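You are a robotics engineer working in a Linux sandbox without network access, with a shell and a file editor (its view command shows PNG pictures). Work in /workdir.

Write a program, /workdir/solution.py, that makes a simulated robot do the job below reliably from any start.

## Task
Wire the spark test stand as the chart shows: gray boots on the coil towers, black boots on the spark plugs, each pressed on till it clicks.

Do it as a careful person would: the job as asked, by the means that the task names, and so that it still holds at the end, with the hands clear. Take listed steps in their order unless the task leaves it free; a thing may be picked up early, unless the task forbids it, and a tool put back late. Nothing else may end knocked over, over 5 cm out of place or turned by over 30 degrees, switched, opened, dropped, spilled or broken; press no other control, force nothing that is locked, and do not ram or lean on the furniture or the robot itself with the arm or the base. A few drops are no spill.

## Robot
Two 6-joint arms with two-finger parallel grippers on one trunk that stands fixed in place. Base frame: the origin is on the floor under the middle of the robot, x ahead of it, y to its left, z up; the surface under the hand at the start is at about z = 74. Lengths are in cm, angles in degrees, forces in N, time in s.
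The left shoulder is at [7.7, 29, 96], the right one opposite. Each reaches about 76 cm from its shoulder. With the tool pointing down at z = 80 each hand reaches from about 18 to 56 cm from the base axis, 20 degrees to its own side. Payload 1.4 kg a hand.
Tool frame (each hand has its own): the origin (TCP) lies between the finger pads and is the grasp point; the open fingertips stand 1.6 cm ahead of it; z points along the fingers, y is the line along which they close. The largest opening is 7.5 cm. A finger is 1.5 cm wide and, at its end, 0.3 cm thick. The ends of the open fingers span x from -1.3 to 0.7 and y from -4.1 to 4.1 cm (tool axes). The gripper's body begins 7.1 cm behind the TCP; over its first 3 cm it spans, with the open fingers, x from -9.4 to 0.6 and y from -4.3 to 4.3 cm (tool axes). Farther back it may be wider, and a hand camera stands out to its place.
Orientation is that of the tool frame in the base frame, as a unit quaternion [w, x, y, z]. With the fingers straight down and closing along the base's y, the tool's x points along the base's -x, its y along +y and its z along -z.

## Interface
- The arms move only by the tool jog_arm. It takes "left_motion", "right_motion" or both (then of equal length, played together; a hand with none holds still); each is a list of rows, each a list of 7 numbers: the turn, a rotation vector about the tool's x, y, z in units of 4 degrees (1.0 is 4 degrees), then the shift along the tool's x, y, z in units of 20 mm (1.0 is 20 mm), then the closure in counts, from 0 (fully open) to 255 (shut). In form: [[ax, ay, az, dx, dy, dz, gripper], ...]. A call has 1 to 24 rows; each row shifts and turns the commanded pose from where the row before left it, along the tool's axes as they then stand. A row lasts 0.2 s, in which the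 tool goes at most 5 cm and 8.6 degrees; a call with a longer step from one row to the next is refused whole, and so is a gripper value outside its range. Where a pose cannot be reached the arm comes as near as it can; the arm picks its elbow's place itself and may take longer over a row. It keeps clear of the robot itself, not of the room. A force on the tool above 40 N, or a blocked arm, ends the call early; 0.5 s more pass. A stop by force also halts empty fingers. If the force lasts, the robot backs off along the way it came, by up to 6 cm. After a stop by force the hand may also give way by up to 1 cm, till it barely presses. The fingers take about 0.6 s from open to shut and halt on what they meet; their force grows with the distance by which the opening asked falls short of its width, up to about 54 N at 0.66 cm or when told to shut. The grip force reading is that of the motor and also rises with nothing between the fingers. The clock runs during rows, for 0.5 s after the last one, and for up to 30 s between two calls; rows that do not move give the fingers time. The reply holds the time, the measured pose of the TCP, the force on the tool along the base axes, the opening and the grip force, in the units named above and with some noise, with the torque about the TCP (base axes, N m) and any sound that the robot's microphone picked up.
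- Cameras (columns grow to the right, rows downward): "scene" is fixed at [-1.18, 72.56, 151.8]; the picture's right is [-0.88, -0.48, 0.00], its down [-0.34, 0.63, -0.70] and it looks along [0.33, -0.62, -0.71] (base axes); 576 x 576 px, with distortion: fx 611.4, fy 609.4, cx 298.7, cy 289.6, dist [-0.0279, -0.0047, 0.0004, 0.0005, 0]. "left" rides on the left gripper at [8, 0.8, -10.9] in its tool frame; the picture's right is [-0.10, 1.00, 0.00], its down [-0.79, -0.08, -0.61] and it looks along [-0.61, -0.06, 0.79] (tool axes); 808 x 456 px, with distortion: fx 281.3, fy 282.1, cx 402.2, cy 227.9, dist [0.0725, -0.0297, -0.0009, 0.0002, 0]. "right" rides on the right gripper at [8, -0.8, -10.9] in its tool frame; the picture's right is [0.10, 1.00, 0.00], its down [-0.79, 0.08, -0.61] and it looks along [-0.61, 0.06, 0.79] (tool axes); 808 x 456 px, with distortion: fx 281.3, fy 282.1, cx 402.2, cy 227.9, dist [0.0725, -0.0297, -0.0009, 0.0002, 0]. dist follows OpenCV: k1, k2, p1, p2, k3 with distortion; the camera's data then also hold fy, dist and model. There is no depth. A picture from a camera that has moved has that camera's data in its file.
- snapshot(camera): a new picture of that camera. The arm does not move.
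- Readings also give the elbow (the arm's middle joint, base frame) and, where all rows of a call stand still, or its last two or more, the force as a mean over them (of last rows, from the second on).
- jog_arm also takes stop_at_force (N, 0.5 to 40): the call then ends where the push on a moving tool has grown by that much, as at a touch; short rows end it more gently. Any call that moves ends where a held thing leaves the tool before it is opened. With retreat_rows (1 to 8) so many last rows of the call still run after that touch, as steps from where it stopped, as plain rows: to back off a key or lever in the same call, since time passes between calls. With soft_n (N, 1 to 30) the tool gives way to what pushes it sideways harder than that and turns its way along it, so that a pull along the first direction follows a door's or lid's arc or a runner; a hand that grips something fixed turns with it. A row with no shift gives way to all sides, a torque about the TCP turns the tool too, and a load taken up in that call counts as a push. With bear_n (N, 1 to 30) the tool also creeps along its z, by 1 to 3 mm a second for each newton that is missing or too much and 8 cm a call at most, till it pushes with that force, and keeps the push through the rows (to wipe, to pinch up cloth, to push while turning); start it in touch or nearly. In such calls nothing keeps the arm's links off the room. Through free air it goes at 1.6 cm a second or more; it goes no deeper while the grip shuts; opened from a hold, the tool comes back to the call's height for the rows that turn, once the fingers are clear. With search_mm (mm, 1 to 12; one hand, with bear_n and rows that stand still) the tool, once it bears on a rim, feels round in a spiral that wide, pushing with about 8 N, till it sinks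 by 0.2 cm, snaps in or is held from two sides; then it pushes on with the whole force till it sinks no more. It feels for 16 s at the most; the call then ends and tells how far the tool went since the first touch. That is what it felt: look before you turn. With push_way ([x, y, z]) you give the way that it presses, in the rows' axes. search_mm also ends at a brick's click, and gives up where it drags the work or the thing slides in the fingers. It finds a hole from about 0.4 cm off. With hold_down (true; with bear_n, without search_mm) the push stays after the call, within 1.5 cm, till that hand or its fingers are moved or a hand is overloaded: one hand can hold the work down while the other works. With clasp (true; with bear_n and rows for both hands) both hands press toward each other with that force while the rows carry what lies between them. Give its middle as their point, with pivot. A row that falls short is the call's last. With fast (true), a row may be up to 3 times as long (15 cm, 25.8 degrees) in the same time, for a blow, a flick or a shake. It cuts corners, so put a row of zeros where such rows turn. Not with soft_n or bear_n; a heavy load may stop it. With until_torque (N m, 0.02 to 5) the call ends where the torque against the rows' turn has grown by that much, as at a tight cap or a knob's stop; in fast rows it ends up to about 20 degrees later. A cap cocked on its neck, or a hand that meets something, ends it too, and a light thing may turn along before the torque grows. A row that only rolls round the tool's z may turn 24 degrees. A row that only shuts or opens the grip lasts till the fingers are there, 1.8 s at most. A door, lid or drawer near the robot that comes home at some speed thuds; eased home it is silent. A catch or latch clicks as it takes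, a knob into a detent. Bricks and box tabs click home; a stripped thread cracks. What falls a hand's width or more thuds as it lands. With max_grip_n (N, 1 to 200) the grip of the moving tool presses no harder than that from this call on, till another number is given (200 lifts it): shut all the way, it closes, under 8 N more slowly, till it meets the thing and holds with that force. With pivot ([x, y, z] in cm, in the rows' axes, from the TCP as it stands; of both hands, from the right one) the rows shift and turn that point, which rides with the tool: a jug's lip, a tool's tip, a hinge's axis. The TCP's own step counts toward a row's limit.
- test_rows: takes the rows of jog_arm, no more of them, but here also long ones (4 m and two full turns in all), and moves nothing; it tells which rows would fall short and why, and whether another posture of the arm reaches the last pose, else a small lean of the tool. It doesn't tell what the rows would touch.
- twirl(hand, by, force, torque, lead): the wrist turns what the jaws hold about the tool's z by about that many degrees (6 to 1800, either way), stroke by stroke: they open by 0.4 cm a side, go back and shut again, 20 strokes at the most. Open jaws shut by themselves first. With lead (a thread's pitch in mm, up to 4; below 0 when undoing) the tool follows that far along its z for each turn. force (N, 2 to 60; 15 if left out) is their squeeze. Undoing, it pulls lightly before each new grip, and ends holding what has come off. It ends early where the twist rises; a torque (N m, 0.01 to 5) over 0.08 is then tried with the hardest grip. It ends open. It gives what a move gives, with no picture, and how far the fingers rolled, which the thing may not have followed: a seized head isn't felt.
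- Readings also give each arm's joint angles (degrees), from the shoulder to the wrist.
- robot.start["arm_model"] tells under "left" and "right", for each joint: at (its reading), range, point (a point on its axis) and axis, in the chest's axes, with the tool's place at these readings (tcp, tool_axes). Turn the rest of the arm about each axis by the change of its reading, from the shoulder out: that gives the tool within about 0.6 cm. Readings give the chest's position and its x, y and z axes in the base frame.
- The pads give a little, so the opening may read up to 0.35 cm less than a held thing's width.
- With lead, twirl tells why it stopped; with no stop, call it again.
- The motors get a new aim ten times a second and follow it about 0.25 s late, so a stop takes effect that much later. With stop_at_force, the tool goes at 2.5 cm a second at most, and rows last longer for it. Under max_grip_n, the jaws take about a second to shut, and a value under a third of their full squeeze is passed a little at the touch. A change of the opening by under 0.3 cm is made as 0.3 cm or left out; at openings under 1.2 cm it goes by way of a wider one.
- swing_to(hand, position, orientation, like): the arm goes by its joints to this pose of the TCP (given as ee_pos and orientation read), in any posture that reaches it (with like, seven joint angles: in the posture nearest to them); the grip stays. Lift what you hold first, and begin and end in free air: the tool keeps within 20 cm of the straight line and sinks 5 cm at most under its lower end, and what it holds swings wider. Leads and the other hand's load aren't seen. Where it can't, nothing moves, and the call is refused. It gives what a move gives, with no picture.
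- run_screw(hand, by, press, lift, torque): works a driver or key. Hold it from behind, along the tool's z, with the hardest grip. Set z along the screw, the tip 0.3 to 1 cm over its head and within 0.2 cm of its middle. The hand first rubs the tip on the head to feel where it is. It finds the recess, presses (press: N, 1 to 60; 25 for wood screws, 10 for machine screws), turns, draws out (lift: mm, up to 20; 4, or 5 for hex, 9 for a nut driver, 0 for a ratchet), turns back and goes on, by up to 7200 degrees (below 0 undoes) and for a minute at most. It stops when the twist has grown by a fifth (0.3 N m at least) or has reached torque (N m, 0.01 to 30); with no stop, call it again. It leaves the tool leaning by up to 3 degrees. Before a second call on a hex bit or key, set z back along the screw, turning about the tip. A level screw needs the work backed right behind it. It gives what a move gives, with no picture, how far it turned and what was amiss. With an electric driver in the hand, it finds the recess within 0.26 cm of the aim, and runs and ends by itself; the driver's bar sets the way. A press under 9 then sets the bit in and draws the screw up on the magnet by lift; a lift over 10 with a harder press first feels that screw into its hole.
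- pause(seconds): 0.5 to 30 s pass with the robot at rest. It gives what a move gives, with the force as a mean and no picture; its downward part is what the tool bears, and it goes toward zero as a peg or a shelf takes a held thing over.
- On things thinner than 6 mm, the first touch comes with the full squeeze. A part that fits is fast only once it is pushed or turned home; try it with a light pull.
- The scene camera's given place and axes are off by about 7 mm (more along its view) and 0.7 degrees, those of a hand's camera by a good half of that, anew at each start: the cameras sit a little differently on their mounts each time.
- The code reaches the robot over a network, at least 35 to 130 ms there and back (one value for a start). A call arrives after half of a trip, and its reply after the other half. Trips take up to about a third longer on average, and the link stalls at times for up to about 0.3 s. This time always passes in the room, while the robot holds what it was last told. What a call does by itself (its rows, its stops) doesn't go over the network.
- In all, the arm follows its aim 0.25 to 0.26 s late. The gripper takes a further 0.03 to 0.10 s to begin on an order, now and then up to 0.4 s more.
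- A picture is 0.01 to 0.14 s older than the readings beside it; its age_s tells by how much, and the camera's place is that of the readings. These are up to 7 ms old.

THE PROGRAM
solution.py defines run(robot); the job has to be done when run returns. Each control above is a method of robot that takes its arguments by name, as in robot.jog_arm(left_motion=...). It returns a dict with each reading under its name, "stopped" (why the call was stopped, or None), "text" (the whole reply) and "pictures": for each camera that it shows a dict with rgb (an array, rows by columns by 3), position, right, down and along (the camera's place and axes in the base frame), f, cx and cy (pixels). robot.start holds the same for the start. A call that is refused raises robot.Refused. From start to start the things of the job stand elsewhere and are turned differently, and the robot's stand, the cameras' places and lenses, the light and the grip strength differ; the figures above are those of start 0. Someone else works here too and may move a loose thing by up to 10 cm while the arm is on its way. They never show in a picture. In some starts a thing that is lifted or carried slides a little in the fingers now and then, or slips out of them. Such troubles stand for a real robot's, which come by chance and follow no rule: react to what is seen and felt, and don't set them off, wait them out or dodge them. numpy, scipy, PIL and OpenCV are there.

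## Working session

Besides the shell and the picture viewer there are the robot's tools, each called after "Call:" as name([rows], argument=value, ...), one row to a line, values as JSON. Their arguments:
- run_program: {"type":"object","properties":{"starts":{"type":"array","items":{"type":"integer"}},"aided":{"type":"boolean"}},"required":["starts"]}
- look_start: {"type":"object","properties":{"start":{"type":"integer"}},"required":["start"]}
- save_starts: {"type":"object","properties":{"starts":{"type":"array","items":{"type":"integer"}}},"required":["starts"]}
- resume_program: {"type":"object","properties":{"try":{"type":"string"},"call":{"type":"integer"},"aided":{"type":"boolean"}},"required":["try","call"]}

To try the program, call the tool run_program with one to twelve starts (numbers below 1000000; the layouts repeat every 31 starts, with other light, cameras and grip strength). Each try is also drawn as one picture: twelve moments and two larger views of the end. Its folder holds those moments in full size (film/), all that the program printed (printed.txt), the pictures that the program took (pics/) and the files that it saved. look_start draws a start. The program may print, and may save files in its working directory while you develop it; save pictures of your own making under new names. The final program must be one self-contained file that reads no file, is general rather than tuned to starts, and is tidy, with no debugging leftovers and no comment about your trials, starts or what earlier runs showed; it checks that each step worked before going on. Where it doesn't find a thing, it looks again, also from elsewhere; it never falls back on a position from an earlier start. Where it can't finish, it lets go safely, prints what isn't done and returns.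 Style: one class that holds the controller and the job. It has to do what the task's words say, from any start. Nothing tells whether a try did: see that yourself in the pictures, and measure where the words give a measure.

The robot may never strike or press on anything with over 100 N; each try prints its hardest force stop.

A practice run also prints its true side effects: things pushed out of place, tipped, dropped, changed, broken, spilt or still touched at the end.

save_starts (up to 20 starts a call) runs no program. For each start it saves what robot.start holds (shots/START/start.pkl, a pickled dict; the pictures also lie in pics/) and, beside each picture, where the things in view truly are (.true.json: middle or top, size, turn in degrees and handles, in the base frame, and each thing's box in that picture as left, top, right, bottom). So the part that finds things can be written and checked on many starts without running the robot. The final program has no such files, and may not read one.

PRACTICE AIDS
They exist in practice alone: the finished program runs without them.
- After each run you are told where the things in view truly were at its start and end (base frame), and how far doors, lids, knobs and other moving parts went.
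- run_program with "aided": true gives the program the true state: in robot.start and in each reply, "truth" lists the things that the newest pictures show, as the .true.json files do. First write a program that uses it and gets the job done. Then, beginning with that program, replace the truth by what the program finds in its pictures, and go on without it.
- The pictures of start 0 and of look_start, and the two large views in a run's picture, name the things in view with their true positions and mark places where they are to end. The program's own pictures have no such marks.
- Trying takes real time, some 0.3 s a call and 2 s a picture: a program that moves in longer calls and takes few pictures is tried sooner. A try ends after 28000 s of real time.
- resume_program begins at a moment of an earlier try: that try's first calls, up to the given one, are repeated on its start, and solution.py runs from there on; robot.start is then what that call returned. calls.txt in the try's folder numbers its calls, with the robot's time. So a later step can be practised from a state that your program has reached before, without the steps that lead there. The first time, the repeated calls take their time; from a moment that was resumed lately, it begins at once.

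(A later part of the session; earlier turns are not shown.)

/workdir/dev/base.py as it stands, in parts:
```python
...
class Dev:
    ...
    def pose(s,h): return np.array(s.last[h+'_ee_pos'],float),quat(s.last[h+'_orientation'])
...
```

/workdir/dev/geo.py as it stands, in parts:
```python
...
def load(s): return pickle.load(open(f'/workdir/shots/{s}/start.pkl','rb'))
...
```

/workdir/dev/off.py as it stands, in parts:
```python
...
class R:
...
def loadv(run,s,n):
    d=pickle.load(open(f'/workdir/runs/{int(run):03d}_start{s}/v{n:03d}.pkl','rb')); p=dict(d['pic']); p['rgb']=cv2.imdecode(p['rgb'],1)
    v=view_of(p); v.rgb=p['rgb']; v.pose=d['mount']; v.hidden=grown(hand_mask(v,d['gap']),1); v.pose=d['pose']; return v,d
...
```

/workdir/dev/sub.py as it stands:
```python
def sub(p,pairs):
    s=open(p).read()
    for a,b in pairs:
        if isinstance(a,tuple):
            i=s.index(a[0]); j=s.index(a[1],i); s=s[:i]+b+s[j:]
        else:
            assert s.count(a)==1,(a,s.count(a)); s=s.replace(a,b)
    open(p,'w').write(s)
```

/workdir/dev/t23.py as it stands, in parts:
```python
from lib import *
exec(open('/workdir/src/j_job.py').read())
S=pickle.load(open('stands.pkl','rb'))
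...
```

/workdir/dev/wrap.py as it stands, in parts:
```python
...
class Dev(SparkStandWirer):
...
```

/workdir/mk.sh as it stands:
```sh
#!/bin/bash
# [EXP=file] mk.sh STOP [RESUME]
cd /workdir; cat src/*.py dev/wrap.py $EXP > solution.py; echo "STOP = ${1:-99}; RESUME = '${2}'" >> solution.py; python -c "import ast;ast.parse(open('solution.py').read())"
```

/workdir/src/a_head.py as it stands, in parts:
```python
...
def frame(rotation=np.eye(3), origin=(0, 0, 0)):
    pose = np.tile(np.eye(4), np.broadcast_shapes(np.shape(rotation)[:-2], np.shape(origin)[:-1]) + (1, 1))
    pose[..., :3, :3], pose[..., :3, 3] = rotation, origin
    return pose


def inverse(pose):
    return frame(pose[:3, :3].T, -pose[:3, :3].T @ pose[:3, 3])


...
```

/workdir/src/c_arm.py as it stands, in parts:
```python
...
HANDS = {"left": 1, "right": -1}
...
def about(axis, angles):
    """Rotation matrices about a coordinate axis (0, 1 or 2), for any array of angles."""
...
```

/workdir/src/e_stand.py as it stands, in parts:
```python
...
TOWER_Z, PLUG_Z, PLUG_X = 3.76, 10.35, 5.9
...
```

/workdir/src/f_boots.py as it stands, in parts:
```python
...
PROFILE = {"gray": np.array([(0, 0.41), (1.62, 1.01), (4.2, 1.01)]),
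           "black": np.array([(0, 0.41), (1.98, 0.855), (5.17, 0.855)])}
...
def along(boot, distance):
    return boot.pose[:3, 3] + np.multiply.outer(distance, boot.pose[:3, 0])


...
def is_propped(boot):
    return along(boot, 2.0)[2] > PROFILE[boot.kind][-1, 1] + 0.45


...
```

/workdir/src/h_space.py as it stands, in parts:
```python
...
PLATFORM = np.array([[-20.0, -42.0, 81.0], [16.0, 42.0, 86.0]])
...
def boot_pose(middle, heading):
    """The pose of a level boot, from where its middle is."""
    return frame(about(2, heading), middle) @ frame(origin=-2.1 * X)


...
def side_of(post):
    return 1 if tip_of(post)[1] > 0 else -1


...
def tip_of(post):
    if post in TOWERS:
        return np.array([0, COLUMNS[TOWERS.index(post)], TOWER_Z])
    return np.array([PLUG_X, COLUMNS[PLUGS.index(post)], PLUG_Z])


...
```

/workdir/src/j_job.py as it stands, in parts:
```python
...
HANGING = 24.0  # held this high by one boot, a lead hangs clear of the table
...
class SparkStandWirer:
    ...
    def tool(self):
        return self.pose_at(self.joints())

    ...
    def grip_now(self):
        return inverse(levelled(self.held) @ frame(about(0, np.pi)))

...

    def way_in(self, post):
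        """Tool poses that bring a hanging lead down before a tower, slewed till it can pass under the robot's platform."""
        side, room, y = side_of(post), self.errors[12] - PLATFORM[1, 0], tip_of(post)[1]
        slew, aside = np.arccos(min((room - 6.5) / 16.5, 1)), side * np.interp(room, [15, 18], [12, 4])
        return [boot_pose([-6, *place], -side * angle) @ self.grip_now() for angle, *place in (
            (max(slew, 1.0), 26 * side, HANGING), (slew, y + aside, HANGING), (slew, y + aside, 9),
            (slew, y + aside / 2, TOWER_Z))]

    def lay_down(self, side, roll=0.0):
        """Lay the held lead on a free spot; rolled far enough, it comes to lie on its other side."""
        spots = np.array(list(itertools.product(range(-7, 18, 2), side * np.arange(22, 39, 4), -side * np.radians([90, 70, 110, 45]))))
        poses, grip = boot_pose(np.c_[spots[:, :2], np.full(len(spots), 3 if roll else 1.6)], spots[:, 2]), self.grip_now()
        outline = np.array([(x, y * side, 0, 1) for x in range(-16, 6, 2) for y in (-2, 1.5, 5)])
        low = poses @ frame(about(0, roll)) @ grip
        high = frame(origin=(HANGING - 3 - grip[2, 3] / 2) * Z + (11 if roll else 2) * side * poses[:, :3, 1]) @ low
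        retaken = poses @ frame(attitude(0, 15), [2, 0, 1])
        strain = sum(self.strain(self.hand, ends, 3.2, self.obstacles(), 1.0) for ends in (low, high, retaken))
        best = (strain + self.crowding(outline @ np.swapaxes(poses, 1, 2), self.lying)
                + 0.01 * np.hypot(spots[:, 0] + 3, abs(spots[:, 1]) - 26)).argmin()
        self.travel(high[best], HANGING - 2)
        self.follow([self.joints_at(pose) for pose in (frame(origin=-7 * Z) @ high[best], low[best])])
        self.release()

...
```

View /workdir/dev/z.png

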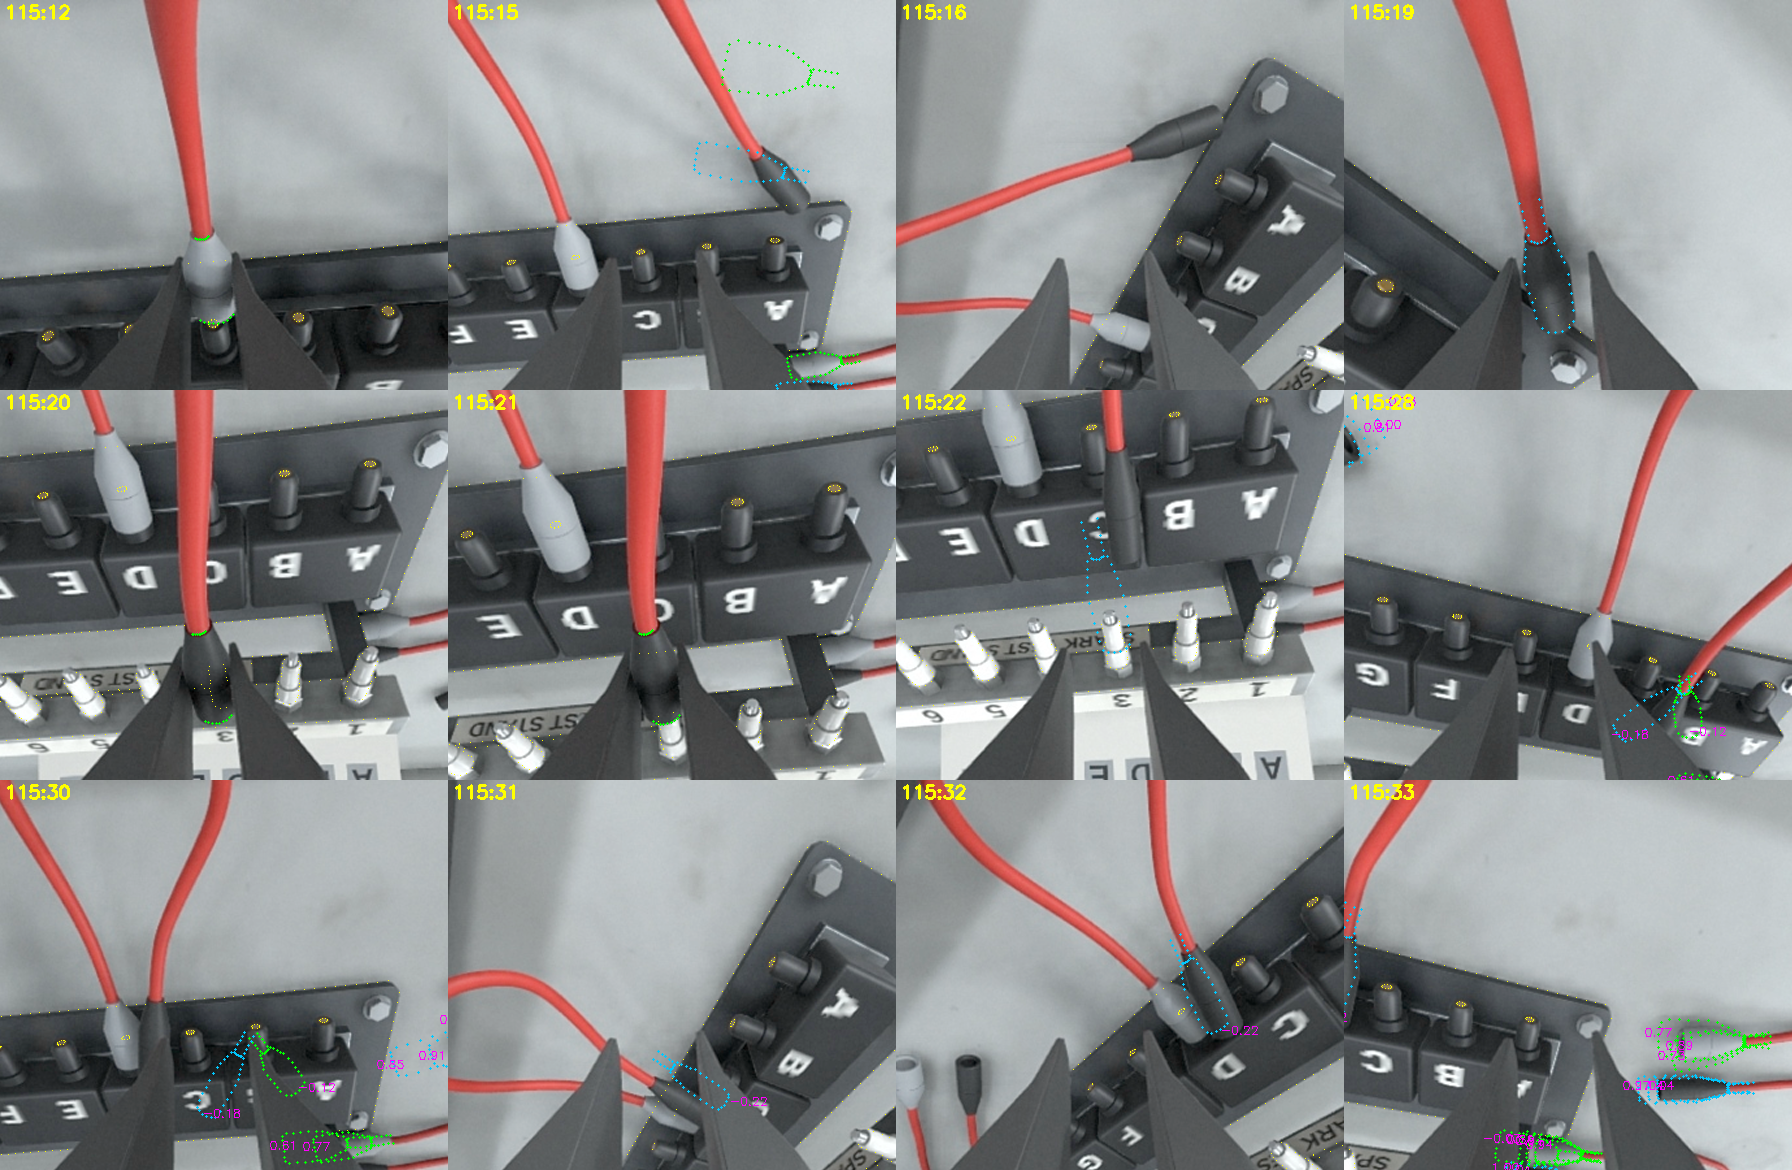

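```bash
cd /workdir/dev && cat > t1.py <<'E'
exec(open('/workdir/dev/off.py').read())
import glob,re,json
nom=Dev(R()).nominal
for run,s in ((26,84),(26,87),(26,43),(26,73),(27,115),(27,118),(27,34),(27,47),(25,32),(25,42),(25,53),(25,56),(20,20),(20,24),(20,1),(20,5)):
    X_=[]; 
    for f in sorted(glob.glob(f'/workdir/runs/{run:03d}_start{s}/v*.pkl'))[4:60]:
        d=pickle.load(open(f,'rb'))
        if d['share']>0.55:
            p=d['pic']; raw=frame(np.column_stack([p['right'],p['down'],p['along']]),p['position'])@inverse(nom[d['hand']]); tool=d['pose']@inverse(d['mount'])
            X_.append((raw[:3,3]-about(2,d['errors'][15])@tool[:3,3]).tolist()+[HANDS[d['hand']]])
    X_=np.array(X_); e=d['errors']
    print(run,s,'errors',e[12:15],'e4',np.degrees(e[[3,9]]),'by reading L',np.median(X_[X_[:,3]>0,:3],0),'R',np.median(X_[X_[:,3]<0,:3],0) if (X_[:,3]<0).any() else '','sd',X_[X_[:,3]>0,:3].std(0))
E
python t1.py
```

```text
26 84 errors [30.8  -7.26 73.96] e4 [-1.96  1.76] by reading L [31.3  -5.54 74.1 ] R [31.85 -5.83 74.13] sd [0.31 0.13 0.12]
26 87 errors [31.01 -1.29 73.94] e4 [-0.11 -0.38] by reading L [31.07 -1.31 74.2 ] R  sd [0.21 0.15 0.14]
26 43 errors [37.85  3.96 73.91] e4 [-3.21 -5.  ] by reading L [36.28  4.5  73.89] R [35.99  2.55 73.89] sd [0.09 0.19 0.14]
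26 73 errors [36.22 28.48 73.93] e4 [-0.88  2.46] by reading L [36.11 28.96 74.  ] R [35.84 29.86 74.93] sd [0.13 0.09 0.07]
27 115 errors [30.79 -7.21 73.97] e4 [-1.98  1.95] by reading L [31.34 -5.45 74.13] R  sd [0.36 0.14 0.17]
27 118 errors [31.01 -0.96 73.87] e4 [ 0.01 -0.75] by reading L [30.91 -1.18 74.18] R [31.07 -0.95 74.1 ] sd [0.18 0.16 0.12]
27 34 errors [ 30.4  -10.73  74.03] e4 [2.9 0.7] by reading L [ 30.69 -12.39  74.47] R [ 31.08 -10.94  74.26] sd [0.29 0.13 0.14]
27 47 errors [31.48  8.09 73.94] e4 [-3.6   2.54] by reading L [30.1   9.48 73.99] R [31.07  9.99 74.37] sd [0.48 0.39 0.11]
25 32 errors [41.46 -6.04 73.91] e4 [-1.03 -1.08] by reading L [41.   -5.92 74.18] R [41.08 -6.11 74.05] sd [0.08 0.12 0.1 ]
25 42 errors [36.36 28.32 73.91] e4 [-0.65  2.3 ] by reading L [35.88 28.95 73.94] R [36.2  29.9  74.62] sd [0.38 0.19 0.12]
25 53 errors [30.82 -7.33 73.95] e4 [-2.07  1.96] by reading L [31.08 -5.48 74.14] R  sd [0.4  0.15 0.16]
25 56 errors [30.95 -1.21 73.89] e4 [ 0.05 -0.21] by reading L [30.99 -1.13 74.11] R  sd [0.15 0.09 0.17]
20 20 errors [36.22  3.15 73.9 ] e4 [-2.06  1.65] by reading L [35.84  4.18 73.88] R [36.11  4.66 74.39] sd [0.31 0.2  0.08]
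20 24 errors [35.99  8.13 73.9 ] e4 [-1.76  1.79] by reading L [35.9   9.12 74.12] R [35.91  9.7  74.35] sd [0.23 0.31 0.11]
20 1 errors [41.4  -6.04 73.93] e4 [-1.09 -0.98] by reading L [40.99 -5.94 74.17] R [41.1  -6.11 74.08] sd [0.08 0.15 0.1 ]
20 5 errors [35.55 -2.08 73.98] e4 [-1.2  2.9] by reading L [35.94 -0.66 74.15] R [36.   -0.17 74.42] sd [0.31 0.22 0.1 ]
```

```bash
cd /workdir && cat > /tmp/e.py <<'E'
import sys; sys.path.insert(0,'/workdir/dev')
from sub import sub
sub('src/j_job.py',[
(("    def way_in(self, post):","    def lay_down("),'''    def way_in(self, post):
        """Tool poses that bring a hanging lead down before a tower, slewed so that it misses the robot's platform."""
        side, room, y = side_of(post), self.errors[12] - PLATFORM[1, 0], tip_of(post)[1]
        if room < 17.5:  # the lead's bend has to swing in under the platform
            slew, y, low = 1.3, y + 8 * side, TOWER_Z + 0.3
            stops = [(slew, -6, y, HANGING), (slew, -6, y, low), (0, -5, y, low)]
        else:
            slew, y = np.arccos(min((room - 6.5) / 16.5, 1)), y + 4 * side
            stops = [(slew, -6, y, HANGING), (slew, -6, y, 9)]
        return [boot_pose(place, -side * angle) @ self.grip_now()
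                for angle, *place in [(max(slew, 1.0), -6, 26 * side, HANGING), *stops]]

'''),
])
sub('src/f_boots.py',[("    return along(boot, 2.0)[2] > PROFILE[boot.kind][-1, 1] + 0.45","    return along(boot, 2.0)[2] > PROFILE[boot.kind][-1, 1] + 0.45 or abs(boot.pose[2, 0]) > 0.2")])
E
python /tmp/e.py && ./mk.sh 4 && python dev/smoke.py 23 12 8 31 2>&1 | tail -3 | cut -c1-200
```

```text
== op 3 inspect look 1
    # INSPECT 
[('A', 'A'), ('A', '3'), ('B', 'B'), ('B', '2'), ('C', 'C'), ('C', '1'), ('D', 'D'), ('D', '6'), ('E', 'E'), ('E', '4'), ('F', 'F'), ('F', '7'), ('G', 'G'), ('G', '8'), ('H', 'H'), ('H', '5')]
```

Call:
run_program(starts=[146,35,52,59])

```text
start 146: the program ran to its end; ended at 272 s after 179 calls; force stops 0; side effects: none; picture: runs/028_start146/film.png
truly, at the start (base frame, cm): red ignition lead middle [27.7, 16.6, 75.1]; gray boot middle [23.1, 7.7, 75.0], turned 147.0 degrees; black boot middle [27.4, 6.1, 74.8], turned 162.0 degrees; red ignition lead middle [29.7, -30.5, 74.5]; gray boot middle [22.6, -23.3, 75.0], turned 48.0 degrees; black boot middle [26.0, -20.5, 74.9], turned 129.0 degrees; red ignition lead middle [30.7, 30.8, 74.5]; gray boot middle [31.5, 20.8, 75.0], turned -164.0 degrees; black boot middle [35.8, 21.6, 74.9], turned 53.0 degrees; red ignition lead middle [37.7, -41.4, 74.5]; gray boot middle [32.2, -32.9, 75.1], turned -106.0 degrees; black boot middle [35.0, -31.3, 74.9], turned -157.0 degrees; red ignition lead middle [46.8, 23.1, 74.5]; gray boot middle [45.7, 13.0, 75.0], turned 32.0 degrees; black boot middle [49.9, 13.1, 74.9], turned 8.0 degrees; red ignition lead middle [50.1, -45.1, 74.9]
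truly, at the end (base frame, cm): red ignition lead middle [23.8, -0.7, 82.0]; gray boot middle [30.8, -4.0, 77.8], turned -91.0 degrees; black boot middle [36.1, 0.0, 84.3], turned 144.0 degrees; red ignition lead middle [29.6, -30.5, 74.5]; gray boot middle [22.5, -23.3, 75.0], turned 51.0 degrees; black boot middle [25.8, -20.6, 74.9], turned 56.0 degrees; red ignition lead middle [30.7, 30.8, 74.5]; gray boot middle [31.5, 20.8, 75.0], turned -166.0 degrees; black boot middle [35.8, 21.6, 74.9], turned 53.0 degrees; red ignition lead middle [37.7, -41.4, 74.5]; gray boot middle [32.2, -32.9, 75.1], turned -68.0 degrees; black boot middle [35.0, -31.3, 74.9], turned -162.0 degrees; red ignition lead middle [46.8, 23.1, 74.5]; gray boot middle [45.7, 13.0, 75.0], turned 32.0 degrees; red ignition lead middle [50.1, -45.1, 75.0]; gray boot middle [47.1, -35.9, 75.1], turned -155.0 degrees
op 4 t 272.2 real 535 4 on

start 35: the program ran to its end; ended at 315 s after 196 calls; force stops 0; side effects: none; picture: runs/028_start35/film.png
truly, at the start (base frame, cm): red ignition lead middle [28.5, 28.6, 74.5]; gray boot middle [24.4, 19.3, 75.0], turned 14.0 degrees; black boot middle [28.6, 18.0, 74.9], turned 95.0 degrees; red ignition lead middle [28.5, -44.6, 74.5]; gray boot middle [21.8, -37.0, 75.0], turned 45.0 degrees; black boot middle [25.5, -34.4, 74.9], turned -151.0 degrees; red ignition lead middle [36.3, 25.9, 74.5]; gray boot middle [33.3, 16.2, 75.0], turned 21.0 degrees; black boot middle [37.6, 15.4, 74.9], turned 101.0 degrees; red ignition lead middle [22.7, -34.1, 75.3]; gray boot middle [21.7, -24.0, 75.1], turned 13.0 degrees; black boot middle [26.3, -24.4, 74.9], turned -5.0 degrees; red ignition lead middle [44.3, 23.0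, 74.5]; gray boot middle [42.3, 13.1, 75.0], turned 27.0 degrees; black boot middle [46.7, 12.7, 74.9], turned 107.0 degrees; red ignition lead middle [50.0, -35.7, 74.5]
truly, at the end (base frame, cm): red ignition lead middle [28.5, 28.6, 74.5]; gray boot middle [24.4, 19.3, 75.0], turned 14.0 degrees; black boot middle [28.6, 18.0, 74.9], turned 95.0 degrees; red ignition lead middle [28.5, -44.6, 74.5]; gray boot middle [21.8, -37.0, 75.0], turned 45.0 degrees; black boot middle [25.5, -34.4, 74.9], turned -151.0 degrees; red ignition lead middle [23.9, -5.0, 81.1]; gray boot middle [30.8, -9.0, 77.8], turned -146.0 degrees; black boot middle [36.0, -5.0, 84.3], turned 96.0 degrees; red ignition lead middle [24.7, -11.7, 83.3]; gray boot middle [30.8, -13.0, 77.8], turned -91.0 degrees; black boot middle [36.7, -9.0, 84.4], turned -38.0 degrees; red ignition lead middle [44.3, 23.0, 74.5]; gray boot middle [42.3, 13.1, 75.0], turned 27.0 degrees; black boot middle [46.7, 12.7, 74.9], turned 107.0 degrees; red ignition lead middle [50.0, -35.7, 74.5]
op 4 t 314.4 real 591 4 on

start 52: the program ran to its end; ended at 362 s after 244 calls; force stops 8, the hardest at 50 N; side effects: none; picture: runs/028_start52/film.png
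truly, at the start (base frame, cm): red ignition lead middle [32.3, 44.8, 74.7]; gray boot middle [25.6, 37.0, 75.0], turned 146.0 degrees; black boot middle [30.7, 34.3, 75.0], turned -120.0 degrees; red ignition lead middle [29.1, -26.1, 74.5]; gray boot middle [25.2, -16.8, 75.0], turned 27.0 degrees; black boot middle [29.4, -15.5, 74.9], turned 35.0 degrees; red ignition lead middle [36.2, 41.1, 74.8]; gray boot middle [36.1, 31.0, 75.0], turned -169.0 degrees; black boot middle [39.6, 31.2, 74.9], turned -172.0 degrees; red ignition lead middle [33.5, -15.3, 74.5]; gray boot middle [28.7, -6.4, 75.0], turned 33.0 degrees; black boot middle [32.8, -4.8, 74.9], turned 41.0 degrees; red ignition lead middle [48.9, 44.6, 74.5]; gray boot middle [47.3, 34.7, 75.0], turned 29.0 degrees; black boot middle [51.7, 34.4, 74.9], turned 110.0 degrees; red ignition lead middle [43.6, -25.3, 74.5]
truly, at the end (base frame, cm): red ignition lead middle [32.3, 44.8, 74.7]; black boot middle [30.7, 34.3, 75.0], turned -124.0 degrees; black boot middle [29.4, -15.5, 74.9], turned 35.0 degrees; red ignition lead middle [36.2, 41.1, 74.8]; gray boot middle [36.2, 31.0, 75.0], turned -169.0 degrees; black boot middle [39.8, 31.2, 74.9], turned -172.0 degrees; red ignition lead middle [24.8, 6.0, 75.6]; gray boot middle [35.8, 7.0, 77.8], turned -21.0 degrees; black boot middle [33.2, 0.2, 74.9], turned 80.0 degrees; red ignition lead middle [29.0, 14.7, 81.5]; gray boot middle [35.8, 11.0, 77.8], turned 93.0 degrees; black boot middle [41.1, 15.0, 84.4], turned 92.0 degrees; red ignition lead middle [43.6, -25.3, 74.5]; gray boot middle [44.3, -15.3, 75.0], turned 1.0 degrees; black boot middle [48.7, -16.0, 74.9], turned 9.0 degrees; red ignition lead middle [64.2, 39.6, 74.5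]
move D D: the boot wouldn't go on
op 4 t 362.1 real 748 3 on

start 59: the program ran to its end; ended at 377 s after 162 calls; force stops 0; side effects: none; picture: runs/028_start59/film.png
truly, at the start (base frame, cm): red ignition lead middle [22.8, 35.1, 74.5]; gray boot middle [19.7, 25.5, 75.0], turned 20.0 degrees; black boot middle [24.0, 24.6, 74.9], turned 101.0 degrees; red ignition lead middle [29.4, -30.2, 74.5]; gray boot middle [23.8, -22.3, 75.0], turned 53.0 degrees; black boot middle [27.3, -19.6, 74.9], turned 98.0 degrees; red ignition lead middle [31.9, 43.4, 74.5]; gray boot middle [31.5, 33.3, 75.0], turned 37.0 degrees; black boot middle [36.0, 33.6, 74.9], turned -170.0 degrees; red ignition lead middle [36.2, -36.4, 74.5]; gray boot middle [32.6, -27.0, 75.0], turned 130.0 degrees; black boot middle [36.9, -25.8, 74.9], turned 30.0 degrees; red ignition lead middle [47.8, 30.4, 74.5]; gray boot middle [48.6, 20.7, 75.1], turned 59.0 degrees; black boot middle [53.1, 21.0, 74.9], turned 93.0 degrees; red ignition lead middle [50.2, -22.5, 74.5]
truly, at the end (base frame, cm): red ignition lead middle [26.5, 48.5, 74.5]; gray boot middle [24.3, 37.7, 75.1], turned 14.0 degrees; black boot middle [34.2, 40.1, 74.9], turned -152.0 degrees; red ignition lead middle [29.4, -30.2, 74.5]; gray boot middle [23.8, -22.3, 75.0], turned 53.0 degrees; black boot middle [27.3, -19.6, 74.9], turned 98.0 degrees; red ignition lead middle [29.4, 13.7, 76.9]; gray boot middle [25.3, 21.9, 75.9], turned -145.0 degrees; black boot middle [21.5, 20.8, 74.8], turned -143.0 degrees; red ignition lead middle [36.2, -36.4, 74.5]; gray boot middle [32.6, -27.0, 75.0], turned 130.0 degrees; black boot middle [36.9, -25.8, 74.9], turned 30.0 degrees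; red ignition lead middle [47.8, 30.4, 74.5]; gray boot middle [48.6, 20.7, 75.0], turned 149.0 degrees; black boot middle [53.1, 21.0, 74.9], turned 93.0 degrees; red ignition lead middle [50.2, -22.5, 74.5]
move D 3: the hand can't get at the lead
move D 3: the hand can't get at the lead
move D D: the boot isn't where it was seen
op 4 t 377.0 real 635 0 on
```

```bash
cd /workdir; for s in 146 35; do echo S $s; python dev/lg.py 028 $s 0-3 - | grep -v "^==\|PINCH \|swing" | cut -c1-110; done; echo S 52; python dev/lg.py 028 52 0-1 hsbvqf | cut -c1-230 ; echo S 59;  python dev/lg.py 028 59 0-3 bvf | cut -c1-150
```

```text
S 146
# LEAD look 8 g[-8.32 13.67 0.94] yaw-105 up4 m1.03 wing 1 ends 2 others 3
# BLACK look 16 b[-3.9 11.62 0.86] yaw31 up-1 m1.04
# LEAD look 26 g[20.14 -21.02 0.78] yaw95 up2 m1.04 wing -1 ends 2 others 3
# BLACK look 34 b[-3.18 -11.86 0.96] yaw-28 up-1 m1.04
S 35
# LEAD look 8 g[2.18 27.25 0.91] yaw-94 up0 m1.04 wing 1 ends 2 others 3
# BLACK look 16 b[-3.07 10.62 1] yaw24 up-1 m1.04
# DRAW b[-3.07 10.62 1] yaw24 up-1 m1.04 (-2.5, 0, 0)
# BLACK look 19 b[-4.24 12.47 0.85] yaw36 up-1 m1.04
# LEAD look 29 g[-9.32 -13.17 1.19] yaw81 up5 m0.94 wing -1 ends 2 others 3
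# BLACK look 37 b[-4.01 -12.07 0.93] yaw-32 up-1 m1.04
S 52
== op 0 D->D c10 t18 real 24
# LEAD look 8 g[10.8 25.67 0.66] yaw-89 up-2 m1.03 wing 1 ends 2 others 3
   boot g[11.05 25.79 1.08] yaw-86 up-1 m1.04
   squeeze gap 1.22 53.0
   follow c29 [11.07 25.39 5.75] y-87 l0 p21 F [0.4, 0.3, -0.9] gap 1.22
   follow c30 [-6.02 25.93 24.82] y-57 l-0 p22 F [2.1, 0.1, 0.8] gap 1.28
   follow c31 [-6.05 5.78 9.98] y-35 l-0 p22 F [-0.2, 0.7, 1.1] gap 1.26
   follow c32 [-3.1 1.74 4.68] y-0 l-0 p22 F [1.0, 1.1, 2.8] gap 1.46
   held moved 1.04 grip [2.62 -0.01 0.92] y0 l0 p-10 mouth [-1.5 2.2 4.71]
!! call 35 stopped in row 2 (left hand): the force on the tool passed its limit at 42 N (the readings are from after the stop); the commanded pose is 
!! call 37 stopped in row 2 (left hand): the force on the tool passed its limit at 50 N (the readings are from after the stop); the commanded pose is 
   held moved 0.07 grip [2.6 -0.01 0.92] y0 l0 p-11 mouth [-3.78 2.57 5.59]
   held moved 0.03 grip [2.61 -0.01 0.92] y0 l0 p-12 mouth [-4.03 2.61 5.23]
!! call 44 stopped in row 2 (left hand): the force on the tool passed its limit at 41 N (the readings are from after the stop); the commanded pose is 
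   held moved 0.02 grip [2.62 -0.01 0.92] y0 l0 p-12 mouth [-4.5 2.87 5.6]
   held moved 0.01 grip [2.61 -0 0.92] y0 l0 p-13 mouth [-4.33 3.27 5.24]
   held moved 0.01 grip [2.62 -0 0.92] y0 l0 p-13 mouth [-4.54 2.88 5.67]
!! call 58 stopped in row 2 (left hand): the force on the tool passed its limit at 40 N (the readings are from after the stop); the commanded pose is 
   held moved 0.00 grip [2.62 -0 0.92] y0 l0 p-13 mouth [-5.35 2.93 6.09]
   held moved 0.01 grip [2.62 -0 0.92] y0 l0 p-13 mouth [-4.65 3.11 5.77]
!! call 68 stopped in row 2 (left hand): the force on the tool passed its limit at 41 N (the readings are from after the stop); the commanded pose is 
   held moved 0.01 grip [2.62 -0 0.92] y0 l0 p-13 mouth [-4.91 3.27 6.26]
   held moved 0.00 grip [2.62 -0 0.91] y0 l0 p-14 mouth [-4.73 3.6 5.37]
!! call 79 stopped in row 2 (left hand): the force on the tool passed its limit at 40 N (the readings are from after the stop); the commanded pose is 
   held moved 0.01 grip [2.62 -0 0.91] y0 l0 p-14 mouth [-4.9 3.67 5.69]
   held moved 0.00 grip [2.62 -0 0.91] y0 l0 p-14 mouth [-4.59 3.68 5.48]
!! call 86 stopped in row 2 (left hand): the force on the tool passed its limit at 40 N (the readings are from after the stop); the commanded pose is 
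   held moved 0.00 grip [2.62 -0.01 0.91] y0 l0 p-14 mouth [-5.33 3.78 6.01]
   held moved 0.00 grip [2.62 -0 0.91] y0 l0 p-14 mouth [-4.72 3.78 5.96]
!! call 95 stopped in row 2 (left hand): the force on the tool passed its limit at 40 N (the readings are from after the stop); the commanded pose is 
   held moved 0.00 grip [2.62 -0 0.91] y0 l0 p-14 mouth [-4.81 3.85 5.9]
   held moved 0.00 grip [2.62 -0 0.91] y0 l0 p-14 mouth [-4.7 3.88 5.34]
# NOTE c101 look 27 the boot wouldn't go on
== op 1 D->D c107 t145 real 352
!! swing 109
# LEAD look 31 g[11.07 24.65 0.9] yaw-87 up2 m1.03 wing 1 ends 2 others 3
   boot g[11.22 24.62 1.05] yaw-85 up-2 m1.04
   squeeze gap 1.26 53.3
   follow c125 [11.03 24.85 5.71] y-86 l-0 p20 F [0.5, 0.4, -2.0] gap 1.26
   follow c126 [-6.28 26.41 24.7] y-58 l-0 p22 F [1.5, 0.5, 0.6] gap 1.26
   follow c127 [-6.29 6.24 9.92] y-35 l-0 p23 F [-0.5, -0.9, 1.3] gap 1.26
   follow c128 [-3.82 2.08 4.54] y-0 l0 p22 F [-2.2, 2.4, 1.2] gap 1.94
   held moved 0.11 grip [1.59 0.01 0.77] y-0 l0 p22 mouth [-1.23 2.34 3.78]
   held moved 0.03 grip [1.58 0.01 0.76] y-0 l0 p22 mouth [-0.62 1.83 3.71]
   held moved 0.02 grip [1.58 0.01 0.76] y-0 l0 p21 mouth [-0.57 2.03 3.74]
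     slide D 3.2 0.02/3 0.25/4 0.33/4 0.36/4 0.49/5 0.60/8 1.02/3 1.13/11 1.20/7 1.25/14 1.32/13 1.41/12 1.48/14 1.63/15 SNAP 1.99/23 1.48/-3
   seen D g[-0.57 1.99 3.8] yaw0 up1 m1.04 mouth [1.53 0 0.09]
S 59
== op 0 D->D c10 t19 real 26
# LEAD look 8 g[0.32 29.31 0.97] yaw-79 up1 m1.04 wing 1 ends 2 others 3
   boot g[0.18 29.34 1.06] yaw-80 up-1 m1.04
   follow c28 [0.18 29.57 5.87] y-80 l-0 p8 F [5.1, 1.1, -2.6] gap 1.22
   follow c29 [-5.99 26.2 24.85] y-75 l-0 p9 F [1.7, 0.9, 0.1] gap 1.22
   follow c31 [-5.23 9.94 5.05] y-0 l-0 p9 F [-1.7, 1.0, 1.0] gap 1.22
   follow c32 [-3.7 1.92 4.76] y0 l-0 p9 F [-0.9, 0.7, 0.9] gap 1.79
   seen D g[-0.45 2.04 3.76] yaw-1 up-0 m1.04 mouth [1.65 -0.01 -0.02]
== op 1 D->3 c55 t93 real 188
# BLACK look 16 b[-3.07 9.52 0.84] yaw15 up-1 m1.01
# DRAW b[-3.07 9.52 0.84] yaw15 up-1 m1.01 (-6, 0, 0)
# PINCH look 17
# NOTE c59 look 16 the hand can't get at the lead
== op 2 D->3 c61 t109 real 215
# BLACK look 18 b[-3.06 9.51 0.8] yaw15 up-1 m1.01
# DRAW b[-3.06 9.51 0.8] yaw15 up-1 m1.01 (-6, 0, 0)
# PINCH look 19
# NOTE c65 look 18 the hand can't get at the lead
   seen D g[-0.47 2.02 3.78] yaw-1 up-0 m1.04 mouth [1.63 -0.02 0]
   seen D g[-0.55 2.04 3.82] yaw-1 up-0 m1.04 mouth [1.55 -0.01 0.05]
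   boot g[-0.55 2.04 3.82] yaw-1 up-0 m1.04
!! call 84 None ['heard: pop']
   follow c87 [-8.82 21.85 20.08] y-49 l19 p-1 F [0.7, 0.8, -0.4] gap 1.94
# LAY (1,)
   follow c88 [-9.02 21.72 20.22] y-51 l15 p-8 F [0.6, 1.4, -0.4] gap 1.94
   follow c91 [-5.38 15.8 2.56] y-174 l3 p2 F [-2.2, -3.7, 7.2] gap 1.93
== op 3 D->D c98 t188 real 380
# LEAD look 24 g[-11.54 24.9 0.94] yaw-96 up2 m1.04 wing 1 ends 2 others 4
# PINCHPLAN cost 0.57 [-4.77 38.28 1.66] y90 l0 p-0
# PINCH look 25
!! call 116 stopped in row 3 (left hand): the force on the tool changed by as much as was asked; the commanded pose now lies on the row's line, as far
   follow c119 [-4.94 38.29 3.95] y89 l1 p-0 F [1.4, 1.3, -1.4] gap 0.6
   follow c120 [-4.96 44.27 2.37] y119 l1 p0 F [-1.1, -2.4, 1.6] gap 0.6
!! swing 126
# LEAD look 29 g[-10.54 29.27 0.92] yaw-95 up1 m1.04 wing 1 ends 2 others 4
# PINCHPLAN cost 0.55 [-4.77 44.1 1.66] y107 l0 p-0
# PINCH look 30
!! call 139 stopped in row 3 (left hand): the force on the tool changed by as much as was asked; the commanded pose now lies on the row's line, as far
   follow c142 [-5.15 43.88 3.89] y107 l1 p-0 F [0.2, -0.1, -2.2] gap 0.56
   follow c143 [-3.24 49.8 2.3] y136 l1 p-0 F [-0.4, -1.5, 0.2] gap 0.56
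!! swing 149
# LEAD look 34 g[-5.72 18.55 2.8] yaw128 up2 m0.98 wing 1 ends 2 others 5
# PINCHPLAN cost 1.35 [-4.3 9.81 1.87] y-52 l10 p-0
# NOTE c160 look 35 the boot isn't where it was seen
```

```bash
cd /workdir; python dev/lg.py 028 59 1,2 ptrf | cut -c1-150 | sed -n '3,13p;28,50p'; cd dev; cat > t1.py <<'E'
exec(open('/workdir/dev/off.py').read())
v,d=loadv(28,59,16); print(np.degrees(d['errors'][:12]),d['errors'][12:])
nom=Dev(R()).nominal; p=d['pic']; raw=frame(np.column_stack([p['right'],p['down'],p['along']]),p['position'])@inverse(nom[d['hand']]); tool=d['pose']@inverse(d['mount']); print(raw[:3,3]-about(2,d['errors'][15])@tool[:3,3])
E
python t1.py
```

```text
   travel c58 t100 l [-4.16 11.02 11.43] y-60 l0 p-0 err [0.13 0.06 0.07] q [42 9 123 42 91 -17.]
# BLACK look 16 b[-3.07 9.52 0.84] yaw15 up-1 m1.01
   plan b[-3.07 9.52 0.84] yaw15 up-1 m1.01 -> right cost 2.91 grip [2.35 0 0.96] y-0 l0 p9 cpu 0.5
   plan b[-5.57 9.52 0.88] yaw15 up0 m0.00 -> right cost 0.77 grip [2.57 -0.12 1] y-0 l7 p-4 cpu 0.5
   plan b[-7.07 9.52 0.88] yaw15 up0 m0.00 -> left cost 0.51 grip [2.98 0.12 1.01] y0 l-7 p-10 cpu 0.4
   plan b[-7.07 12.52 0.88] yaw15 up0 m0.00 -> left cost 0.45 grip [2.98 0.12 1.01] y0 l-7 p-10 cpu 0.4
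   plan b[-7.07 6.52 0.88] yaw15 up0 m0.00 -> right cost 0.52 grip [2.87 0 1.01] y-0 l0 p-4 cpu 0.5
   plan b[-4.07 13.52 0.88] yaw15 up0 m0.00 -> right cost 1.98 grip [2.18 -0.12 0.99] y-0 l7 p1 cpu 0.5
   plan b[-4.07 5.52 0.88] yaw15 up0 m0.00 -> right cost 1.69 grip [3.01 -0.12 0.97] y0 l7 p5 cpu 0.5
   plan b[-9.07 9.52 0.88] yaw15 up0 m0.00 -> left cost 0.29 grip [3.28 0 1.02] y-0 l0 p-10 cpu 0.4
# DRAW b[-3.07 9.52 0.84] yaw15 up-1 m1.01 (-6, 0, 0)
   plan b[-4.06 5.51 0.88] yaw15 up0 m0.00 -> right cost 1.71 grip [3.01 -0.12 0.97] y0 l7 p5 cpu 0.5
   plan b[-9.06 9.51 0.88] yaw15 up0 m0.00 -> left cost 0.29 grip [3.28 0 1.02] y-0 l0 p-10 cpu 0.4
# DRAW b[-3.06 9.51 0.8] yaw15 up-1 m1.01 (-6, 0, 0)
# PINCH look 19
# NOTE c65 look 18 the hand can't get at the lead
   reach c66 [-4.09 10.97 13.97] y-60 l0 p-0 [0.07 0.01 -0.11] F [1.0, 0.6, -1.3]
   reach c67 [-4.03 10.97 16.87] y-60 l-0 p-0 [0.08 -0.01 -0.14] F [0.2, 0.6, -0.9]
   plan g[-0.45 2 3.76] yaw0 up0 m0.00 -> right cost 0.33 grip [1.98 0 0.93] y-0 l0 p13 cpu 0.3
   travel c68 t132 l [-9.98 46.45 26.83] y58 l-1 p-3 err [0.23 0.07 -0.07] q [-58 5 92 80 90 1.]
   travel c69 t137 r [-0.57 2 9.69] y-0 l0 p13 err [-0.13 0.04 0.19] q [55 40 81 53 101 52.]
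   reach c72 [-0.59 2.03 4.71] y-1 l0 p13 [-0.09 0.07 0.14] [-0.01 0 -0.04] F [0.2, 0.9, 1.5]
!! call 84 None ['heard: pop']
   follow c87 [-8.82 21.85 20.08] y-49 l19 p-1 F [0.7, 0.8, -0.4] gap 1.94
# LAY (1,)
   follow c88 [-9.02 21.72 20.22] y-51 l15 p-8 F [0.6, 1.4, -0.4] gap 1.94
   travel c88 t164 r [-5.11 21.34 23] y-110 l0 p13 err [-3.91 0.38 -2.78] q [70 64 19 83 91 117.]
   follow c91 [-5.38 15.8 2.56] y-174 l3 p2 F [-2.2, -3.7, 7.2] gap 1.93
   reach c95 [-5.15 16.46 4.9] y-173 l2 p1 [0.12 0.85 -0.05] [0.24 0.95 -0.45] [0.37 1.03 -0.24] F [-1.3, -3.3, 0.5]
   reach c98 [-4.78 17.49 7.65] y-173 l-1 p-0 [0.27 0.71 -0.22] [0.18 0.79 -0.26] [0.2 0.68 -0.43] F [-0.3, -1.5, -1.0]
[-3.08  0.64  0.76  4.27 -0.72 -0.84  2.39 -0.03 -0.19 -1.96 -0.63  1.65] [30.07  5.18 74.03  0.05]
[31.11  2.68 74.32]
```

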